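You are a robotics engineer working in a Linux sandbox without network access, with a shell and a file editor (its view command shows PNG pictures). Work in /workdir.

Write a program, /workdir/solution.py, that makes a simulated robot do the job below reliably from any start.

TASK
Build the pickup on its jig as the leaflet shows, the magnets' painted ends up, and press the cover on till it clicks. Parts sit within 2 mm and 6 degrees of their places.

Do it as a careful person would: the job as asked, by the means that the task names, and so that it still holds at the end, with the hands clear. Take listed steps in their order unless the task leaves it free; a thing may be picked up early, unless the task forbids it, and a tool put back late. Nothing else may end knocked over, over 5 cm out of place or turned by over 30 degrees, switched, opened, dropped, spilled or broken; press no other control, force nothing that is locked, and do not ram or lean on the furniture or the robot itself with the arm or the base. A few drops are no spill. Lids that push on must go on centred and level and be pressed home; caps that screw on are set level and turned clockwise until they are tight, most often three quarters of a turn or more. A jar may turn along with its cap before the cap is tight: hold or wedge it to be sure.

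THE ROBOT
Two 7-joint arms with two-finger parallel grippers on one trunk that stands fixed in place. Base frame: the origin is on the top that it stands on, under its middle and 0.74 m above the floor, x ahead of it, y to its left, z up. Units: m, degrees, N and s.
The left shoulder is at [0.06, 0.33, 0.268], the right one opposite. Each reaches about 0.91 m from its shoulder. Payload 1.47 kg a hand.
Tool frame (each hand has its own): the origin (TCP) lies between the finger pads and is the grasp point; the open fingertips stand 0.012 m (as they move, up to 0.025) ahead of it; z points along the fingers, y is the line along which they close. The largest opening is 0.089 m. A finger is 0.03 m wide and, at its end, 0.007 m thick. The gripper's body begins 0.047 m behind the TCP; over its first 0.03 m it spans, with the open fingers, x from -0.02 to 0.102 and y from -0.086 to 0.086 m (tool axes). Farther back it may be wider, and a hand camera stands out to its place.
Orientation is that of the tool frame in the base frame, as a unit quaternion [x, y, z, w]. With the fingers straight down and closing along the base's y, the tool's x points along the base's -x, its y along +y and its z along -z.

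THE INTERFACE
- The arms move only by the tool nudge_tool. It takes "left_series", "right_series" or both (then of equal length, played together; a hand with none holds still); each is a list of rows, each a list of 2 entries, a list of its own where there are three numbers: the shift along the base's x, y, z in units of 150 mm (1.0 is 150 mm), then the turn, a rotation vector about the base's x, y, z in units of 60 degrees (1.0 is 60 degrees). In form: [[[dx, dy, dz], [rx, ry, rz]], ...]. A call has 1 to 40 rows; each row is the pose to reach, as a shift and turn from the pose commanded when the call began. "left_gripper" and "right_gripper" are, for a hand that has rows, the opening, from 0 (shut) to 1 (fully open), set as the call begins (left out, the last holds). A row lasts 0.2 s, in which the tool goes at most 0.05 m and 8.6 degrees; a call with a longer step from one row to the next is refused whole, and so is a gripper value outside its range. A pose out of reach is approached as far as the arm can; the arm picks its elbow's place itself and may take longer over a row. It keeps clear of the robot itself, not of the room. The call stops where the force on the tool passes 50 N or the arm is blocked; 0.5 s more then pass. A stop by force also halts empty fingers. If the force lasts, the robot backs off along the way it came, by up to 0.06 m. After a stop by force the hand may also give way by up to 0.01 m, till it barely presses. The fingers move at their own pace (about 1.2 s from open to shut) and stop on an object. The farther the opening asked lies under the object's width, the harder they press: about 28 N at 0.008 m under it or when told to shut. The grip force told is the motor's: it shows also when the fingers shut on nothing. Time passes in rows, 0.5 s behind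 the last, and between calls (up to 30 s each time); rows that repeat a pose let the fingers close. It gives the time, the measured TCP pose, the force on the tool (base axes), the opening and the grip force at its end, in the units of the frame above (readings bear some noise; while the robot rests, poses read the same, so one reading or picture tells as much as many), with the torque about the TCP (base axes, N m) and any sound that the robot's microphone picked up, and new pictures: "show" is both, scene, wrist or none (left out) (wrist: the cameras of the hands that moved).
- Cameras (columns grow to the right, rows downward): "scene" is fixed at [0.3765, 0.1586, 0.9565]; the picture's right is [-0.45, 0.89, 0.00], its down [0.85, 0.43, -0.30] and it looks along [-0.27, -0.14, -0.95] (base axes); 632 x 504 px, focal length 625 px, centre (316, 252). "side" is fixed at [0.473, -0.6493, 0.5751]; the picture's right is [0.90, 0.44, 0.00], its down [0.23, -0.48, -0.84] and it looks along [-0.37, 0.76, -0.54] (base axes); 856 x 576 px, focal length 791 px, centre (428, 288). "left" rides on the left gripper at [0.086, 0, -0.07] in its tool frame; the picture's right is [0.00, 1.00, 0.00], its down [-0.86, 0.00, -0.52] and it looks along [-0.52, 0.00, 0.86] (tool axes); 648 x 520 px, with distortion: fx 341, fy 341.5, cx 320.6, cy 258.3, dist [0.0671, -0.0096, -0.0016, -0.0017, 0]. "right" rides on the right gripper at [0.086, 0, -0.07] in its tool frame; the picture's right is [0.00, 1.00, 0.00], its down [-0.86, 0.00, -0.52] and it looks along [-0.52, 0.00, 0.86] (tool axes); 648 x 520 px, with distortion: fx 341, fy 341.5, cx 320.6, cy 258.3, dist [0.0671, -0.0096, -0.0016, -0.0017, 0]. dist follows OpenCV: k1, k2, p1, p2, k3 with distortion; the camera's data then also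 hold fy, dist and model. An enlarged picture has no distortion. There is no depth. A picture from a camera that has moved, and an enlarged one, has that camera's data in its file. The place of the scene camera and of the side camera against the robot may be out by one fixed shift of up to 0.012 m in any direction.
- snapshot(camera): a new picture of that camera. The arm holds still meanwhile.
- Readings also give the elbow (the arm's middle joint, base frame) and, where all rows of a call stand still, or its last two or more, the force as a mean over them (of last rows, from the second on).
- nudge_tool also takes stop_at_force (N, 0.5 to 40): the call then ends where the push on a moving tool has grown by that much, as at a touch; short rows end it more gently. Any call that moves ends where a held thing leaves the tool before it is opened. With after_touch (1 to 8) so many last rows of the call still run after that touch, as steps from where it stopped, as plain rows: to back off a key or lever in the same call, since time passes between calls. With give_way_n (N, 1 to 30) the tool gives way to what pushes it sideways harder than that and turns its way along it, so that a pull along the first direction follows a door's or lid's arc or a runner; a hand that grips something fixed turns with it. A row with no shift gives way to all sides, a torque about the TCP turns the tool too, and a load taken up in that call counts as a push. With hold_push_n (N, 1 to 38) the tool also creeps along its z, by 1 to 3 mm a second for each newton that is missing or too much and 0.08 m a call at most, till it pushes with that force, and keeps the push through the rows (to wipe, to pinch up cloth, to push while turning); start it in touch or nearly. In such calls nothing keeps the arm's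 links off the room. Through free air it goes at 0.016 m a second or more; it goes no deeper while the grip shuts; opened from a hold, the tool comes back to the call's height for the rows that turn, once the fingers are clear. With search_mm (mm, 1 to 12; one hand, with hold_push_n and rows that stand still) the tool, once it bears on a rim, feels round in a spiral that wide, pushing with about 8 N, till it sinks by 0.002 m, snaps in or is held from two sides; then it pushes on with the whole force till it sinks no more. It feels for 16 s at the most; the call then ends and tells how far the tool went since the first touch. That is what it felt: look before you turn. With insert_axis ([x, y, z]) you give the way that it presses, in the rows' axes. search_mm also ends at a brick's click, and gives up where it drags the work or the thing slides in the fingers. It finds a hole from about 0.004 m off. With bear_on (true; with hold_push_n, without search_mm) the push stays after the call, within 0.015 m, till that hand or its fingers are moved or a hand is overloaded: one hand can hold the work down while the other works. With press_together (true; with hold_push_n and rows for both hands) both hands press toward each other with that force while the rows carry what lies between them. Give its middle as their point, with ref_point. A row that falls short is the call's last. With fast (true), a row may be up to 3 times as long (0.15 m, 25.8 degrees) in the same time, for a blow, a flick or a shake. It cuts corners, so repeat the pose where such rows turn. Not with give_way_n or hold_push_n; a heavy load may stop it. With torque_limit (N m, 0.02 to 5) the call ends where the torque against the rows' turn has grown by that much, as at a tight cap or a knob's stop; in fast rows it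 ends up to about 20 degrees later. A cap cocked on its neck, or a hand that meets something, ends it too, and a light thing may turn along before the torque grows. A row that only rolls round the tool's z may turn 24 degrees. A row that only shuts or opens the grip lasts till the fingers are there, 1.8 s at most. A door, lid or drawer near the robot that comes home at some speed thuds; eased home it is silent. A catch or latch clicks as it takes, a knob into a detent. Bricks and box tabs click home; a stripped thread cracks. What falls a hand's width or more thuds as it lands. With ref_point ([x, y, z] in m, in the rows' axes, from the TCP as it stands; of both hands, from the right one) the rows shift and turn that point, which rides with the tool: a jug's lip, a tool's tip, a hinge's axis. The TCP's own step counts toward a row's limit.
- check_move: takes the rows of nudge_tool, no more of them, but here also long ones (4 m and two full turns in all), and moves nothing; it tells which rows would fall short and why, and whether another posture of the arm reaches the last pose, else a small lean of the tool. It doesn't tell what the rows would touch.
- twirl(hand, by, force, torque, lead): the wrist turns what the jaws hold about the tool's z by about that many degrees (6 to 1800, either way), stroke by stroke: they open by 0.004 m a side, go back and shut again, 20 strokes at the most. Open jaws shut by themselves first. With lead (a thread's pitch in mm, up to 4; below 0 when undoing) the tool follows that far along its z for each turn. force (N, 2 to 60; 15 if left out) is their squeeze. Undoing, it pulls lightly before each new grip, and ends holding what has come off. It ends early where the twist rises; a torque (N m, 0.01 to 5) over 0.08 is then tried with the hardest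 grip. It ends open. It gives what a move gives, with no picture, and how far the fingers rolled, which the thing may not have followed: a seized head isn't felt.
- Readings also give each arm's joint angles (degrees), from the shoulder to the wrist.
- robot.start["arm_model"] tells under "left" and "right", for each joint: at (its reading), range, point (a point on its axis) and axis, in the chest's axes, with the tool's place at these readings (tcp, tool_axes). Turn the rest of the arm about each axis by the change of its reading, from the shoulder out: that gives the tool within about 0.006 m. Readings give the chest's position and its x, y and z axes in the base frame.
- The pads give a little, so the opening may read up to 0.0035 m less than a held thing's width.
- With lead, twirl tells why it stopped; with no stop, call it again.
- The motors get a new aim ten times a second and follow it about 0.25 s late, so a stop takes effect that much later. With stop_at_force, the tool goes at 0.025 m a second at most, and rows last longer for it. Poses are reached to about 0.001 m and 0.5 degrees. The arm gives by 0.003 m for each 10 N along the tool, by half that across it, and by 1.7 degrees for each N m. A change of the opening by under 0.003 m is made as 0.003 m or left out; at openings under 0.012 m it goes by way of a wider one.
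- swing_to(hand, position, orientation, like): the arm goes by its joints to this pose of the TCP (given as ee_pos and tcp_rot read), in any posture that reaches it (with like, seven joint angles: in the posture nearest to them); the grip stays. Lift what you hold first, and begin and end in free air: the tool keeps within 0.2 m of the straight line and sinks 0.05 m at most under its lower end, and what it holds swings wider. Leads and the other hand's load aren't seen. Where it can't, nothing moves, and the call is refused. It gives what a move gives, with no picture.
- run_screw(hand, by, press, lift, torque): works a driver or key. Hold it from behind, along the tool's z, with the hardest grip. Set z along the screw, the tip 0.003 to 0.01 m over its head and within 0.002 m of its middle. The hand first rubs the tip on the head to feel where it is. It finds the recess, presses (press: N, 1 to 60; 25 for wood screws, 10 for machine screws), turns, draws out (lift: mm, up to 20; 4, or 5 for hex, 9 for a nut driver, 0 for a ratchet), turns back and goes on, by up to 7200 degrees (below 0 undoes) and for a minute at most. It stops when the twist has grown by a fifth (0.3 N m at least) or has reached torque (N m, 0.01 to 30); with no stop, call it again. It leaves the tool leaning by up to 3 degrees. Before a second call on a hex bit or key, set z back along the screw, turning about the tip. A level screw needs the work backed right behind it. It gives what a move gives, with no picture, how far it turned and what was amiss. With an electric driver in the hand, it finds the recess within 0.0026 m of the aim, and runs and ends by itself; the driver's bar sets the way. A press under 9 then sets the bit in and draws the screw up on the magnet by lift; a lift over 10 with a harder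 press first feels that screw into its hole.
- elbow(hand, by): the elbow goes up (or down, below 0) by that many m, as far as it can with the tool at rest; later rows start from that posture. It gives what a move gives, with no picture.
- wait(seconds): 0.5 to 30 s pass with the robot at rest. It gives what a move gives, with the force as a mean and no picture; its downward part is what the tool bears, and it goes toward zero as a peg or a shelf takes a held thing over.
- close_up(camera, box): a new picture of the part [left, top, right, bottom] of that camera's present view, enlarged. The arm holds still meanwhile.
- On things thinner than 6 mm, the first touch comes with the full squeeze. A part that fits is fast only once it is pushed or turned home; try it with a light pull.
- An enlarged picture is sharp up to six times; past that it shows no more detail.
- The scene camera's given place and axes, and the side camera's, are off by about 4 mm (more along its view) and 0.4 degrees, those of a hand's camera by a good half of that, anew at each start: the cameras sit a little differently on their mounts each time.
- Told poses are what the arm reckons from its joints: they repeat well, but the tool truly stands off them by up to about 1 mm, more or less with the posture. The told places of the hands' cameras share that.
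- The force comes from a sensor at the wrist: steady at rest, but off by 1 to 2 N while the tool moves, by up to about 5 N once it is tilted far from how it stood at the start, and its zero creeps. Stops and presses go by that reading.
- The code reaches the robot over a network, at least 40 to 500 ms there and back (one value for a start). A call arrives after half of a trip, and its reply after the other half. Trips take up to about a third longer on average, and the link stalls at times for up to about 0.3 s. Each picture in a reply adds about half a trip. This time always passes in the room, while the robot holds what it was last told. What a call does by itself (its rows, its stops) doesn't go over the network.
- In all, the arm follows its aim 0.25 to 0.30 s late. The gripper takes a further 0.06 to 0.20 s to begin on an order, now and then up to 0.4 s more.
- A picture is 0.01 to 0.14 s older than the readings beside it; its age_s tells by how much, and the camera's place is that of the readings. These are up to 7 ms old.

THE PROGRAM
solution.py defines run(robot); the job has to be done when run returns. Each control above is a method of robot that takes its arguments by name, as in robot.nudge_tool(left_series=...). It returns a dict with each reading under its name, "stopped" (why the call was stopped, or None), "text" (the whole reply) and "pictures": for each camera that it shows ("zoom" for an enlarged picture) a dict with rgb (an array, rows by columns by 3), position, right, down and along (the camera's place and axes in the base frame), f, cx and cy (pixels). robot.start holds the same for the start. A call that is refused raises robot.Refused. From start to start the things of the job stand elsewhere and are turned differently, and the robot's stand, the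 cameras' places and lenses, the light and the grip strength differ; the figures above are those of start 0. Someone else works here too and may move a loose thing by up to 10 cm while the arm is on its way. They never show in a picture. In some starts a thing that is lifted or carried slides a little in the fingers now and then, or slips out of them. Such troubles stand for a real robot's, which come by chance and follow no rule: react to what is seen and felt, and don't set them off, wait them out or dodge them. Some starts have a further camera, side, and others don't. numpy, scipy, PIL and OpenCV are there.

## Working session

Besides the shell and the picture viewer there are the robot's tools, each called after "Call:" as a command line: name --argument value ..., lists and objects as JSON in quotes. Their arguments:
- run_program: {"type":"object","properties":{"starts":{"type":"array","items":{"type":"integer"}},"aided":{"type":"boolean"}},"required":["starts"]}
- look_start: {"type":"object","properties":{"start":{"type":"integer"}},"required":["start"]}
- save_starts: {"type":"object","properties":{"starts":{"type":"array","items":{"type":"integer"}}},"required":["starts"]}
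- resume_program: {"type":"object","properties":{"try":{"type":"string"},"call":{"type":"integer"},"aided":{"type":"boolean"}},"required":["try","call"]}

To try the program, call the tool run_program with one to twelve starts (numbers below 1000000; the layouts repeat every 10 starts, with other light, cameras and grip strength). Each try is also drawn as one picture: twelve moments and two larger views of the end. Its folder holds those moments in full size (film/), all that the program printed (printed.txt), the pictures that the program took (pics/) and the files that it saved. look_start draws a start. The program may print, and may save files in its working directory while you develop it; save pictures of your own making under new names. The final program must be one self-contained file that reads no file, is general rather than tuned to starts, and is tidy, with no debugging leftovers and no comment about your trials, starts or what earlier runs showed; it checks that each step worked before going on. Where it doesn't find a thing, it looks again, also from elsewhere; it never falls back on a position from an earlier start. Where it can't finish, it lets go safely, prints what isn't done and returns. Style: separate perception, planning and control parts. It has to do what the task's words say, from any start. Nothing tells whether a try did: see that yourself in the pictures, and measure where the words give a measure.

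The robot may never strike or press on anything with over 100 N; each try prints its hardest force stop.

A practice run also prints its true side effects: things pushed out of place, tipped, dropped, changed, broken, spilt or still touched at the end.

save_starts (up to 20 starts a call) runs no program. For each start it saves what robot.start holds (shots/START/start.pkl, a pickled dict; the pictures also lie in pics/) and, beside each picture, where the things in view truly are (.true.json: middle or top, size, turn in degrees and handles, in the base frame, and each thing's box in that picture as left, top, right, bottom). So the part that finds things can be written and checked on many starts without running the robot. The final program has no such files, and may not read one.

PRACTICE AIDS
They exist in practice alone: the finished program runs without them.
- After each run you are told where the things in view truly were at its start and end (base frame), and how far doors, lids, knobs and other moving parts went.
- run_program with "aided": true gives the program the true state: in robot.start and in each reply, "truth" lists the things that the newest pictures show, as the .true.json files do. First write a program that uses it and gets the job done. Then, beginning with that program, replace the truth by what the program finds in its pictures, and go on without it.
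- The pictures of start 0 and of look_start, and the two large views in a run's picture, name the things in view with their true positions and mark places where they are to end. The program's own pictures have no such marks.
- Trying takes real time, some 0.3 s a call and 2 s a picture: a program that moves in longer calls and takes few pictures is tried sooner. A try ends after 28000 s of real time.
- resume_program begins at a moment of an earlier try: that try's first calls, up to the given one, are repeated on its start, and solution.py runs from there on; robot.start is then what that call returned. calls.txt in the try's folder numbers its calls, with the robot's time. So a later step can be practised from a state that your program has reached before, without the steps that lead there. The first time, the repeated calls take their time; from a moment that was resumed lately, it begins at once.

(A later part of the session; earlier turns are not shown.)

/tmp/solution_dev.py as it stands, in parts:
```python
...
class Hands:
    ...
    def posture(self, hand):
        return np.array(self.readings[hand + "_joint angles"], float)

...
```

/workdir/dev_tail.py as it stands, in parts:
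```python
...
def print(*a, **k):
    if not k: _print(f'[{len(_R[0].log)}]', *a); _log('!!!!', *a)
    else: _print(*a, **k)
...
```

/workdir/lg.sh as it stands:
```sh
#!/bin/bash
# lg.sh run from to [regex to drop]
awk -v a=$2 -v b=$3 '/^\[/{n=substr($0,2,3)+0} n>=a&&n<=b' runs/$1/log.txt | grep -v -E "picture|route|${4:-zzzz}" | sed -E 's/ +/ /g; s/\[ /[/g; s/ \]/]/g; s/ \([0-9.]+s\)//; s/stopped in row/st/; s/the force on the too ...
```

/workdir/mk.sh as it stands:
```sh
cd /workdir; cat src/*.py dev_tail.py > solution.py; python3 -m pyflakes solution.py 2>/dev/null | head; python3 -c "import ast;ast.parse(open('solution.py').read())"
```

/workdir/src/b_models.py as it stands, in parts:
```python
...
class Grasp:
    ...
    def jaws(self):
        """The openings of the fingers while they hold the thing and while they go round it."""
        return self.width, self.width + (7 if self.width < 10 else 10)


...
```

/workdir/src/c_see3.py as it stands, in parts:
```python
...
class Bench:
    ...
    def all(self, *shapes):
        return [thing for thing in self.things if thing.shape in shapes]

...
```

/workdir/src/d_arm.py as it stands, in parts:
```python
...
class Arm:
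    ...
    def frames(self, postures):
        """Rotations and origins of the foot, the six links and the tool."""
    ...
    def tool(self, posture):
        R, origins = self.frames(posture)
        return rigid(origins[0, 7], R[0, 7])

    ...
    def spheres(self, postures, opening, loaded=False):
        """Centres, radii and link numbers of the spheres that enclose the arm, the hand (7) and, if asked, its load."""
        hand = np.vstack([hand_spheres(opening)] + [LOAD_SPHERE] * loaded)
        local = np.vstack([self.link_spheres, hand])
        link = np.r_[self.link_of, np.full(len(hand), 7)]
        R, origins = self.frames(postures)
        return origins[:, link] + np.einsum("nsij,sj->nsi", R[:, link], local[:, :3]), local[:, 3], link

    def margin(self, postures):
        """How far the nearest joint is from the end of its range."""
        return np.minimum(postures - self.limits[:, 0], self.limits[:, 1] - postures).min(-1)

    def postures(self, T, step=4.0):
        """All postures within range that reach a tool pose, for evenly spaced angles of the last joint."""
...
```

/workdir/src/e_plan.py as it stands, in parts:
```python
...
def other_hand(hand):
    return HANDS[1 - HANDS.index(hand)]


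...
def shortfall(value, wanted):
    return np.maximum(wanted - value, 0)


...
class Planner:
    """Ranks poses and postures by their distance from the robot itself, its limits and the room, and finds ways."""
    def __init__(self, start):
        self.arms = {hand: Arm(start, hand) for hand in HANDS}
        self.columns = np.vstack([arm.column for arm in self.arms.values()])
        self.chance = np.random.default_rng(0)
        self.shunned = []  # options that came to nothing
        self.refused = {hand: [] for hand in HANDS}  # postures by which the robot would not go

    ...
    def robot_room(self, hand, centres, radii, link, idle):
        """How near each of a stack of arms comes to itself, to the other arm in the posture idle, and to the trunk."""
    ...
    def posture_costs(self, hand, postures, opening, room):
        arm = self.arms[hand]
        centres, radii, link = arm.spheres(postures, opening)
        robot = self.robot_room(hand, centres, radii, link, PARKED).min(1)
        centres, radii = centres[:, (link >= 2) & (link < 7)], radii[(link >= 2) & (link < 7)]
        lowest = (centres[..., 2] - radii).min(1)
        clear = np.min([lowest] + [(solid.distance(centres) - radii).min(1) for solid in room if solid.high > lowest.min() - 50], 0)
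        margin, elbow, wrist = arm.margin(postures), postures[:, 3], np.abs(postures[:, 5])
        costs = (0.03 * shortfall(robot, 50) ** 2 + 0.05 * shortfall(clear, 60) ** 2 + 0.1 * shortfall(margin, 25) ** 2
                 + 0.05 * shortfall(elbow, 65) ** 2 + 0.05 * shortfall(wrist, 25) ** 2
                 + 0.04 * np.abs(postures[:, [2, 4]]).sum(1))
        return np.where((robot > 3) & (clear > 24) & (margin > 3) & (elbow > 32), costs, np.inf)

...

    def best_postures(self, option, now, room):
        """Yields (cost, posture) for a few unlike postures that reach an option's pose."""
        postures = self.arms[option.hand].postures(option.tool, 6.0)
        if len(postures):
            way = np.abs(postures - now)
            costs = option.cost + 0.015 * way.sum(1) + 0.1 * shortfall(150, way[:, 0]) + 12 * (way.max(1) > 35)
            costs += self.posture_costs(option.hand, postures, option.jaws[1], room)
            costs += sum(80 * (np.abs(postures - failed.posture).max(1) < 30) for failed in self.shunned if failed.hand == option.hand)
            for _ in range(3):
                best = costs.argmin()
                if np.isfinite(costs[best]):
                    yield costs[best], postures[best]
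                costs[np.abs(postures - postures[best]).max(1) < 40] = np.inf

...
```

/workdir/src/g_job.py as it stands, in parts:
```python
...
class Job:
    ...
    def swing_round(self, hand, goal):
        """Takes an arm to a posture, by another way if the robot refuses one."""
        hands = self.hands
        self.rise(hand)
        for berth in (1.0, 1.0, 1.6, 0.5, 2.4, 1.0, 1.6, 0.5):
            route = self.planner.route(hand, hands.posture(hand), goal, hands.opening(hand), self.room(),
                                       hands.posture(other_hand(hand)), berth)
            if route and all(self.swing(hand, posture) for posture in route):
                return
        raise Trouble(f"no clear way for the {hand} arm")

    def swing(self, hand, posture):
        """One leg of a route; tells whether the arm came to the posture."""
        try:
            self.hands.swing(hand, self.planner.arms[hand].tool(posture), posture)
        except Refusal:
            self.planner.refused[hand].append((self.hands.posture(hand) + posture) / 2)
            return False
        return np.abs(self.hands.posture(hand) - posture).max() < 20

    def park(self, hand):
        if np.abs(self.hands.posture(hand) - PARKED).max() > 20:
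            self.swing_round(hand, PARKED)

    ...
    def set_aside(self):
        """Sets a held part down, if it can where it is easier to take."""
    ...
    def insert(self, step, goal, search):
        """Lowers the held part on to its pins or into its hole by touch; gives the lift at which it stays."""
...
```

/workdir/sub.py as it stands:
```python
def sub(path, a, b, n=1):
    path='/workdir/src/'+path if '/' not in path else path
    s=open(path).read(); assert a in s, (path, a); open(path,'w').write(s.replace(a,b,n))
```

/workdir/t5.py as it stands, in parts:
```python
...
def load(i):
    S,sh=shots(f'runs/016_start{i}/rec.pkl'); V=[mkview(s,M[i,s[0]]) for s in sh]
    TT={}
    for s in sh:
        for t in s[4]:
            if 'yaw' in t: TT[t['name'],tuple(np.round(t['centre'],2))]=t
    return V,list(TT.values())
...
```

```bash
cd /workdir && for r in runs/026_*; do echo $r; grep -E "leant|REFUSED|!!!!|make_room|set_aside|look_closer|out of reach|explore None|route None|search=True|heard|dq [2-9][0-9]|dq 1[0-9][0-9]" $r/log.txt | sed -E 's/ +/ /g; s/F \[[^]]*\]//' | cut -c1-170; done; ./lg.sh 026_start1 8 22 "^ <|review"
```

```text
runs/026_start0
[ 77 134] insert search=True lift 0.2 (0.0s)
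[135 214] insert search=True lift 6.2 (0.0s)
[164 255] insert search=True lift 10.0 (0.0s)
[260 407] look_closer None (1.4s)
[260 407] make_room False (0.0s)
[289 456] nudge l [132.9 -31. 70.6] w 9.7  [ -14 50 92 144 -62 60 -147] stop_at_force=26 heard: snap | stopped in row 16 (left hand): the force on the tool changed by as 
[291 458] set_aside None (0.0s)
[297 468] !!!! real 847 cpu 96 sim 468.4
runs/026_start1
[ 6 11] swing r [ 242.8 -259.3 389. ] w 88.9  [-72 -66 35 118 24 130 136] dq 46 
[ 7 12] swing r [ 242.9 -259.7 389.2] w 88.9  [-72 -66 35 118 24 130 136] dq 46 
[ 9 14] swing r [ 243. -259.5 388.4] w 88.9  [-72 -66 36 118 24 130 136] dq 46 
[ 10 15] swing r [ 243. -259.6 388.6] w 88.9  [-72 -66 36 118 24 130 136] dq 46 
[ 12 18] swing r [ 243.1 -259.7 388.5] w 88.9  [-79 -71 35 117 25 133 129] dq 39 
[ 13 19] swing r [ 243.2 -260. 388.8] w 88.9  [-79 -71 35 117 26 134 129] dq 39 
[ 14 20] swing r [ 243.3 -260.3 388.8] w 88.9  [-78 -70 35 117 25 133 130] dq 40 
[ 15 21] swing r [ 243.2 -260.1 388.8] w 88.9  [-77 -70 35 117 25 133 131] dq 41 
[ 15 21] !!!! base plate: no clear way for the right arm
[ 28 42] swing l [117. 260.6 389.3] w 40.2  [ 9 -87 10 138 8 113 15] dq 135 
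[125 206] REFUSED swing_to it found no way there; nothing moved
[127 215] swing r [ 437.7 -296.3 971.1] w 40.2  [ 15 -14 -23 61 -103 -20 81] dq 50 
[288 426] nudge l [ 167.2 -171.5 70.4] w 10.1  [ 77 21 1 118 -1 41 -12] stop_at_force=26 heard: snap | stopped in row 18 (left hand): the force on the tool changed by as 
[290 428] set_aside None (0.0s)
[294 434] !!!! real 758 cpu 75 sim 434.4
runs/026_start5
[ 19 38] swing l [118. 261.4 387.1] w 39.7  [ 11 -87 10 138 7 112 17] dq 137 
[ 71 152] REFUSED swing_to it found no way there; nothing moved
[102 203] REFUSED swing_to it found no way there; nothing moved
[120 232] swing r [361.1 22.8 485.8] w 12.7  [ 49 1 -5 74 10 101 -28] dq 30 
[201 359] insert search=True lift 7.2 (0.0s)
[210 377] look_closer None (2.1s)
[223 404] make_room True (1.2s)
[242 456] swing r [ 425.7 -354.1 982.3] w 12.7  [ -10 -10 -15 52 -109 -25 113] dq 65 
[259 489] REFUSED swing_to it found no way there; nothing moved
[261 491] REFUSED swing_to it found no way there; nothing moved
[262 491] REFUSED swing_to it found no way there; nothing moved
[263 491] REFUSED swing_to it found no way there; nothing moved
[265 495] REFUSED swing_to it found no way there; nothing moved
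[267 498] REFUSED swing_to it found no way there; nothing moved
[285 526] insert search=True lift 7.2 (0.0s)
[320 583] insert search=True lift 4.6 (0.0s)
[351 636] nudge l [ 166.6 -120.3 70.6] w 9.7  [ 70 13 7 130 -3 37 -11] stop_at_force=26 heard: snap | stopped in row 17 (left hand): the force on the tool changed by as m
[353 638] set_aside None (0.0s)
[359 650] !!!! real 1070 cpu 92 sim 650.4
runs/026_start9
[ 18 30] swing l [115.6 260.9 387.8] w 40.3  [ 11 -87 11 138 8 113 17] dq 137 
[190 284] insert search=True lift 6.8 (0.0s)
[266 385] nudge l [166.7 -69.9 70.3] w 9.6  [ 72 5 3 140 0 35 -14] stop_at_force=26 heard: snap | stopped in row 17 (left hand): the force on the tool changed by as much 
[268 388] set_aside None (0.0s)
[272 393] !!!! real 713 cpu 69 sim 393.2
[8 13] swing r [223.1 -203.2 429.] w 88.9 F [-1.4 0.1 -1.1] [-92 -68 33 108 29 157 129] dq 0 
[9 14] swing r [243. -259.5 388.4] w 88.9 F [-0.7 0.5 -0.3] [-72 -66 36 118 24 130 136] dq 46 
[10 15] swing r [243. -259.6 388.6] w 88.9 F [-0.7 0.1 0.] [-72 -66 36 118 24 130 136] dq 46 
[10 15] explore 7
[11 17] swing r [199.3 -445.8 547.1] w 88.9 F [-0.2 1. -0.7] [-100 -36 1 101 44 138 161] dq 3 
[12 18] swing r [243.1 -259.7 388.5] w 88.9 F [-0.5 0.4 0.2] [-79 -71 35 117 25 133 129] dq 39 
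[13 19] swing r [243.2 -260. 388.8] w 88.9 F [-0.6 0.4 0.2] [-79 -71 35 117 26 134 129] dq 39 
[14 20] swing r [243.3 -260.3 388.8] w 88.9 F [-0.7 0.1 0.] [-78 -70 35 117 25 133 130] dq 40 
[15 21] swing r [243.2 -260.1 388.8] w 88.9 F [-0.5 0.1 -0.1] [-77 -70 35 117 25 133 131] dq 41 
[15 21] !!!! base plate: no clear way for the right arm
[16 22] nudge r [243.2 -260.2 388.8] w 40.2 F [-1.3 0.2 -0.1] [-77 -69 35 117 25 133 131] 
[17 22] true_mount [-2.7 -0.2 1.6 0.2 -0.1 0.1]
[19 26] swing r [111.5 -162.5 634.9] w 40.2 F [-0.1 0.6 -0.2] [6 -50 18 79 13 121 65] dq 0 
[20 28] swing r [59.6 -195.3 840.9] w 40.2 F [-1.4 1.3 -2.2] [88 -30 -1 41 2 110 -1] dq 2 
[21 30] swing l [120.1 -2.1 644.5] w 88.9 F [-0.1 0.2 -0.1] [54 -21 14 71 10 105 -66] dq 1 
[22 32] swing l [242.8 -0.7 388.1] w 88.9 F [-0.2 0. 0.] [18 -13 29 101 18 101 -132] dq 0 
```

View /workdir/runs/026_start5/film.png

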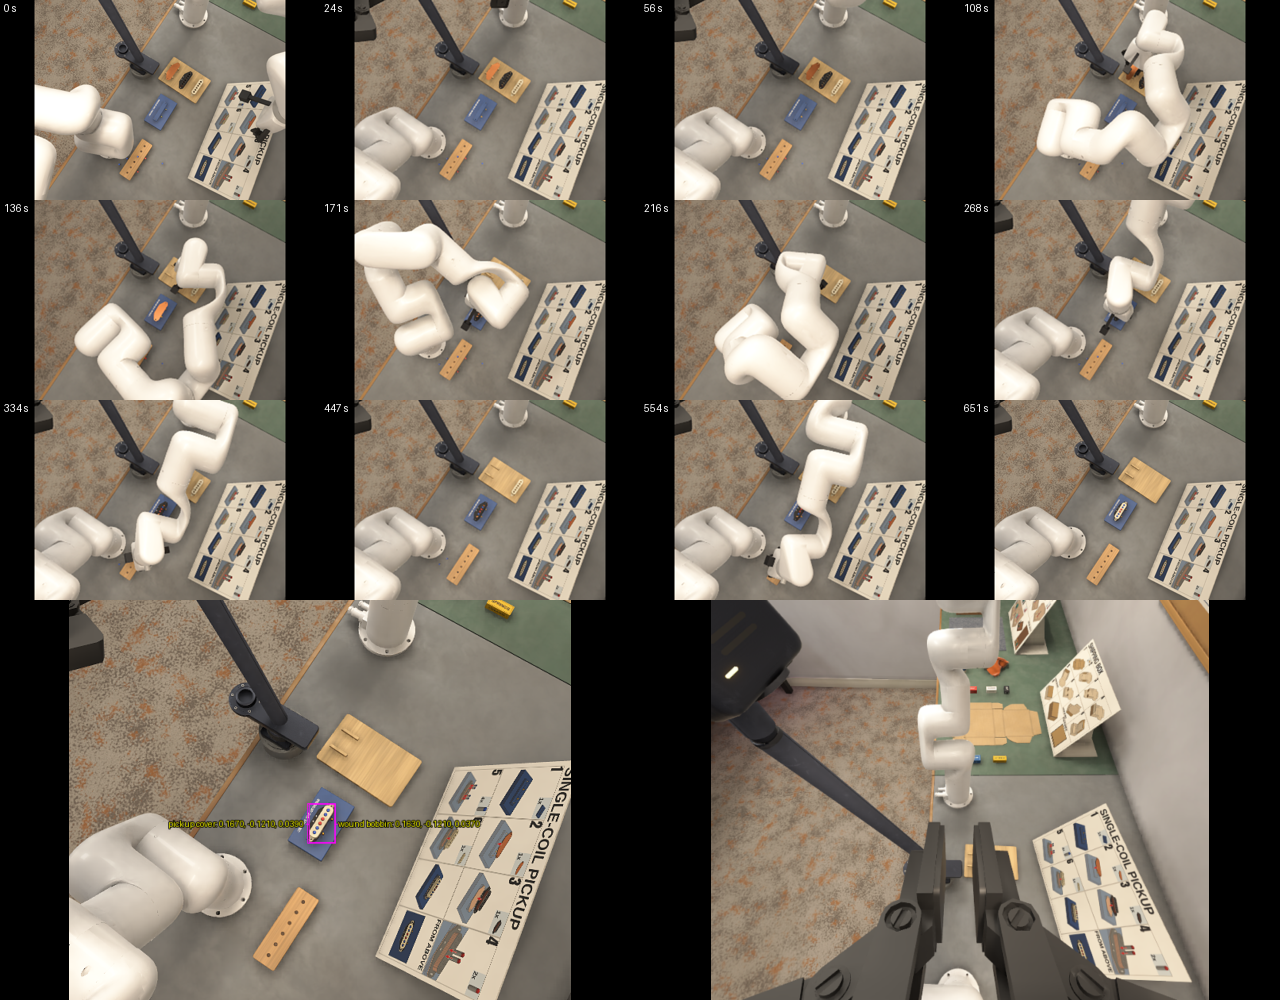

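```bash
cd /workdir && cat > t50.py <<'E'
exec(open('lib.py').read())
import os
out=[]
for d in sorted(glob.glob('runs/02[246]_*')):
    if not os.path.exists(d+'/rec.pkl'): continue
    S,L=pickle.load(open(d+'/rec.pkl','rb')); R=dict(S); P=Planner(S)
    for i,(n,k,r) in enumerate(L):
        if n=='swing_to':
            h=k['hand']; q0=np.array(R[h+'_joint angles']); like=np.array(k['like']); idle=np.array(R[other_hand(h)+'_joint angles'])
            q=None if isinstance(r,str) else np.array(r[h+'_joint angles'])
            out.append((d[5:],i,h,q0,like,q,idle,R[h+'_grip_width']*1e3,r if isinstance(r,str) else ''))
        if isinstance(r,dict): R.update(r)
pickle.dump((S,out),open('q6.pkl','wb'))
E
python3 t50.py; cat > t51.py <<'E'
exec(open('lib.py').read())
S,out=pickle.load(open('q6.pkl','rb')); P=Planner(S); print(len(out), P.arms['left'].limits.tolist()); seen=set()
for run,i,h,q0,like,q,idle,w,msg in out:
    if q is not None and np.abs(q-like).max()>15:
        key=(run,tuple((like/10).round()))
        if key in seen: continue
        seen.add(key); c,r,l=P.arms[h].spheres(like,w)
        print(run,i,h[0],q0.round().astype(int),'like',like.round().astype(int),'got',q.round().astype(int),'room',P.robot_room(h,c,r,l,idle)[0].round())
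print('refused',sum(o[5] is None for o in out))
E
python3 t51.py
```

```text
1938 [[-175.0, 175.0], [-116.0, 118.0], [-175.0, 175.0], [-3.0, 181.0], [-175.0, 175.0], [-95.0, 178.0], [-175.0, 175.0]]
022_start0 114 r [ 82 -35 -12  68 -43  70  -1] like [ 82 -40 -23  94 -94  34   2] got [ -24  -21   21   59 -141  -33  102] room [192. 339. 369.]
022_start1 5 r [-97 -52  11 110  11 118  92] like [-112  -90   27  113   23  149   90] got [-72 -66  35 118  25 130 137] room [ 50. 291. 139.]
022_start1 230 r [ 88 -40 -10  74  35  84 -33] like [ 91 -49 -19 107  66  58 -64] got [ -67   20  127   66 -108  -75  121] room [189. 226. 240.]
022_start1 282 r [142 -72 -65 139 137 -38 -59] like [163 -81 -56 128 131 -13 -49] got [139 -55 -53 140  95  19   5] room [166. 195. 167.]
022_start1 283 r [139 -55 -53 140  95  19   5] like [149 -70 -45 110 104  12 -39] got [111 -38 -47 115 118  50 -19] room [185. 253. 367.]
022_start1 284 r [111 -38 -47 115 118  50 -19] like [134 -60 -34  93  78  36 -30] got [105 -42 -41  93 106  63 -28] room [193. 345. 440.]
022_start2 52 r [ 78 -36 -12 126  -5  38 132] like [ 70 -59  -8  98 -14  51 108] got [ 24 -54  -8  96  41  60  74] room [191. 414. 383.]
022_start8 5 r [-97 -51  12 110  10 118  93] like [-112  -90   27  113   23  149   90] got [-73 -67  35 118  24 130 136] room [ 51. 291. 139.]
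022_start8 251 r [ 70 -48 -25  65  61  30 -70] like [  60  -57  -38   78   92  -10 -105] got [ 31 -37 -50  83 109  18 -88] room [169. 737. 431.]
024_start0 28 l [ -1  38 -93  31 -57 138 -84] like [ -24   55 -118   29  -69  145 -105] got [ 116  -49  -83   29   64  143 -150] room [ 60. 661. 442.]
024_start0 30 r [ 88 -30   0  41   2 110  -1] like [  8 -49   0  80  19  40 -10] got [-35 -47  -6  76  71  62 -31] room [193. 433. 280.]
024_start0 64 r [ 26  25  56  30 -58  92 -47] like [ 58  -2  28  34 -30 101 -24] got [ 41  -3  42  35 -27 100 -25] room [152. 126. 225.]
024_start0 289 r [-93 -47  24 126 -13 131 -86] like [-107  -91   -7  130   14  145  -96] got [ 41 -82  10 139  -2 111  43] room [ 69. 262.  70.]
024_start0 293 r [-89 -55  23 150 -37 111   1] like [-98 -77  15 132 -18  99 -66] got [-64 -68  12 129 -32 113 -41] room [155. 310.  70.]
024_start0 306 l [-57 -71  -7 117   9 133 -73] like [-57 -65  56  91  12 119 -75] got [-41 -42  66  91  -4 117 -53] room [127. 236.  39.]
024_start0 313 l [-59 -47  20 107 -28 143 -37] like [-108  -72   14  103  -18  126  -42] got [-56 -55  22  98 -28 146   6] room [107. 328. 119.]
024_start0 585 l [-111  -91   -8  131   12  146 -100] like [-136 -100  -42  101   -2  151 -109] got [-164  -64  -62  103  -12  145 -168] room [ 56. 187.  99.]
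024_start0 629 l [  7 -14  45  90 -28  70 -41] like [ 23 -53  16  76  -2  71  -3] got [ 60 -43  24  74 -45  82  18] room [181. 299. 219.]
024_start5 212 r [ 89 -39 -16  68  36  77 -26] like [ 92 -49 -30  97  67  43 -51] got [ 171  -47   -4   41  120  -64 -171] room [192. 351. 432.]
024_start5 286 r [  88   79 -117  170 -128  -18  136] like [  95   96 -114  147 -158  -35  134] got [ 25 -41  -2 167 -79  98  34] room [139. 266.  56.]
024_start6 73 r [ 47 -21  16  80  -6  94 -64] like [ 66 -49 -18  62  14 102 -39] got [ 43 -41 -29  60  40 110 -52] room [151. 487. 404.]
024_start7 242 r [ 68 -24 -26  87  35 110 -42] like [ 66 -31 -27 105  68  66 -46] got [ -21   12   50   61 -106  -81  141] room [185. 298. 380.]
024_start7 243 r [ -21   12   50   61 -106  -81  141] like [ -9   3  33  81 -54 -74 100] got [ 90  20 -93  76 -30 -88 119] room [ 72. 284. 311.]
024_start7 282 r [ -68   71   66  155    8   52 -124] like [ -69  100  120  165  -16   71 -104] got [ -81   83  129  166    5   69 -124] room [ 36. 356. 114.]
024_start9 168 l [ 32  27  50 118   9  36 100] like [ 39 -10  28  88  -1  86  61] got [ 34  22  45 108   5  50  94] room [169. 161. 223.]
024_start9 397 l [ 83  -2  -8 138   0  43 -15] like [ 95 -51 -26 133   7  38 -11] got [ 53 -43  -2 130  49  53 -40] room [177. 277. 261.]
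026_start0 234 r [  54   -7   -9  120    7   36 -103] like [  85    0  -18  136   17   67 -153] got [  67    0    0  136   18   67 -152] room [170. 226.  47.]
026_start1 5 r [-97 -52  11 110  11 118  92] like [-112  -90   27  113   23  149   90] got [-72 -66  35 118  24 130 136] room [ 50. 291. 139.]
026_start1 27 l [ -72  -62    2  120   10  131 -118] like [-126  -88   -9  129    7  148 -120] got [  9 -87  10 138   8 113  15] room [ 64. 298. 167.]
026_start1 126 r [ 73 -30 -19  58 -44  55  19] like [ 64 -30 -38  75 -96   3  41] got [  15  -14  -23   61 -103  -20   81] room [180. 501. 377.]
026_start5 18 l [ -72  -63    2  120   10  131 -118] like [-126  -88   -9  129    7  148 -120] got [ 11 -87  10 138   7 112  17] room [ 62. 298. 168.]
026_start5 119 r [ 53  -3  -6  70  43  71 -55] like [ 79   1 -36  74  11 101 -28] got [ 49   1  -5  74  10 101 -28] room [152. 304. 294.]
026_start5 241 r [ 69 -29 -19  57 -42  57  25] like [ 55 -30 -36  75 -91   4  54] got [ -10  -10  -15   52 -109  -25  113] room [181. 528. 367.]
026_start9 17 l [ -70  -62    1  120   10  131 -118] like [-126  -88   -9  129    7  148 -120] got [ 11 -87  11 138   8 113  17] room [ 63. 297. 166.]
026_start9 130 l [ 77  -3  -2 140   0  42   1] like [ 57   0  18 136   0  44  76] got [ 74   0   2 136   0  44  76] room [174. 167.  84.]
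refused 82
```

```bash
cd /workdir && cat > /tmp/e3.py <<'E'
import sys; sys.path.insert(0,'/workdir')
from sub import sub
sub('g_job.py','''            if route and all(self.swing(hand, posture) for posture in route):
                return
        raise''','''            if route and all(self.swing(hand, posture) for posture in route):
                return
            if self.planner.refusals_near(hand, goal[None])[0] > 1:
                break
        raise''')
sub('g_job.py','''        try:
            self.hands.swing(hand, self.planner.arms[hand].tool(posture), posture)
        except Refusal:
            self.planner.refused[hand].append((self.hands.posture(hand) + posture) / 2)
            return False
        return np.abs(self.hands.posture(hand) - posture).max() < 20
''','''        try:
            self.hands.swing(hand, self.planner.arms[hand].tool(posture), posture)
        except Refusal:
            self.planner.refused[hand].append((self.hands.posture(hand) + posture) / 2)
            return False
        arrived = np.abs(self.hands.posture(hand) - posture).max() < 20
        self.planner.refused[hand] += [] if arrived else [posture]
        return arrived
''')
sub('e_plan.py','''    def best_postures(self, option, now, room):''','''    def refusals_near(self, hand, postures):
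        return sum((np.abs(postures - refused).max(1) < 12 for refused in self.refused[hand]), np.zeros(len(postures)))

    def best_postures(self, option, now, room):''')
sub('e_plan.py','''            costs += self.posture_costs(option.hand, postures, option.jaws[1], room)
''','''            costs += self.posture_costs(option.hand, postures, option.jaws[1], room) + 30 * self.refusals_near(option.hand, postures)
''')
sub('e_plan.py','# postures by which the robot would not go','# postures by or to which the robot would not go')
E
python3 /tmp/e3.py; cat > t52.py <<'E'
exec(open('lib.py').read())
S,out=pickle.load(open('q6.pkl','rb')); P=Planner(S)
rows=[]
for run,i,h,q0,like,q,idle,w,msg in out:
    R,O=P.arms[h].frames(like); ok=q is not None and np.abs(q-like).max()<20
    rows.append((ok,q is None,O[0,4],O[0,5],O[0,7],like,h))
A=[r for r in rows if r[5][1]<-80]
for r in sorted(A,key=lambda r:r[5][0])[::max(1,len(A)//25)]: print(r[0],r[1],r[6][0],r[2].round(),r[3].round(),r[5].round().astype(int))
E
python3 t52.py
```

```text
True False r [ 285. -139.  306.] [381. 189. 386.] [-150  -85  -76   56  -11   20 -108]
False False l [225.  90. 330.] [ 86. 195. 635.] [-126  -88   -9  129    7  148 -120]
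True False l [224.  90. 332.] [ 86. 195. 637.] [-126  -88   -9  129    7  148 -120]
True False r [167. -64. 349.] [192. 231. 538.] [-118  -82  -38   46  -13  -27 -111]
False False r [191. -68. 318.] [ 311. -184.  626.] [-112  -90   27  113   23  149   90]
False False r [191. -68. 318.] [ 311. -184.  626.] [-112  -90   27  113   23  149   90]
False False r [191. -68. 318.] [ 311. -184.  626.] [-112  -90   27  113   23  149   90]
False False r [141. -48. 316.] [  56. -186.  628.] [-107  -91   -7  130   14  145  -96]
False False r [141. -48. 316.] [  56. -186.  628.] [-107  -91   -7  130   14  145  -96]
False False r [141. -48. 316.] [  56. -186.  628.] [-107  -91   -7  130   14  145  -96]
False False r [141. -48. 316.] [  56. -186.  628.] [-107  -91   -7  130   14  145  -96]
False False r [141. -48. 316.] [  56. -186.  628.] [-107  -91   -7  130   14  145  -96]
True False r [141. -48. 316.] [  56. -186.  628.] [-107  -91   -7  130   14  145  -96]
True False r [141. -48. 316.] [  56. -186.  628.] [-107  -91   -7  130   14  145  -96]
True False l [141.  47. 312.] [ 55. 184. 624.] [-107  -91   -8  131   13  145  -96]
True False l [141.  47. 312.] [ 55. 184. 624.] [-107  -91   -8  131   13  145  -96]
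False False l [141.  47. 312.] [ 55. 184. 624.] [-107  -91   -8  131   13  145  -96]
True False l [141.  47. 312.] [ 55. 184. 624.] [-107  -91   -8  131   13  145  -96]
True False l [141.  47. 312.] [ 55. 184. 624.] [-107  -91   -8  131   13  145  -96]
True False r [-163. -504.  362.] [  -7. -308.  609.] [ 40 -82  10 139  -1 111  42]
True False r [-161. -504.  365.] [  -5. -309.  612.] [ 40 -81  10 138  -1 111  42]
True False r [-161. -504.  365.] [  -5. -309.  612.] [ 40 -81  10 138  -1 111  42]
True False r [-163. -505.  360.] [  -7. -310.  607.] [ 40 -82  10 139  -1 111  42]
True False r [-163. -505.  360.] [  -7. -310.  607.] [ 40 -82  10 139  -1 111  42]
True False r [-135. -531.  369.] [   2. -317.  612.] [ 47 -80   9 138  -4 111  48]
```

```bash
cd /workdir && cat > /tmp/e4.py <<'E'
import sys; sys.path.insert(0,'/workdir')
from sub import sub
sub('e_plan.py','''        margin, elbow, wrist = arm.margin(postures), postures[:, 3], np.abs(postures[:, 5])''','''        margin, shoulder, elbow, wrist = arm.margin(postures), postures[:, 1], postures[:, 3], np.abs(postures[:, 5])''')
sub('e_plan.py','''                 + 0.05 * shortfall(elbow, 65) ** 2 + 0.05 * shortfall(wrist, 25) ** 2
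''','''                 + 0.05 * shortfall(shoulder, -70) ** 2 + 0.05 * shortfall(elbow, 65) ** 2 + 0.05 * shortfall(wrist, 25) ** 2
''')
E
python3 /tmp/e4.py; sh mk.sh
cat > chk.sh <<'E'
for r in runs/$1_*; do echo "== $r"; grep -E "leant|!!!!|make_room True|set_aside.*\(([1-9]|0\.[1-9])|look_closer|out of reach|route None|search=True|thud|lift_of None|dq [2-9][0-9]|dq 1[0-9][0-9]" $r/log.txt | sed -E 's/ +/ /g; s/F \[[^]]*\]//; s/\[ /[/g; s/\(0\.0s\)//' | cut -c1-${2:-130} | head -${3:-14}; echo "refused $(grep -c REFUSED $r/log.txt)"; done
E
```

```text
(no output)
```

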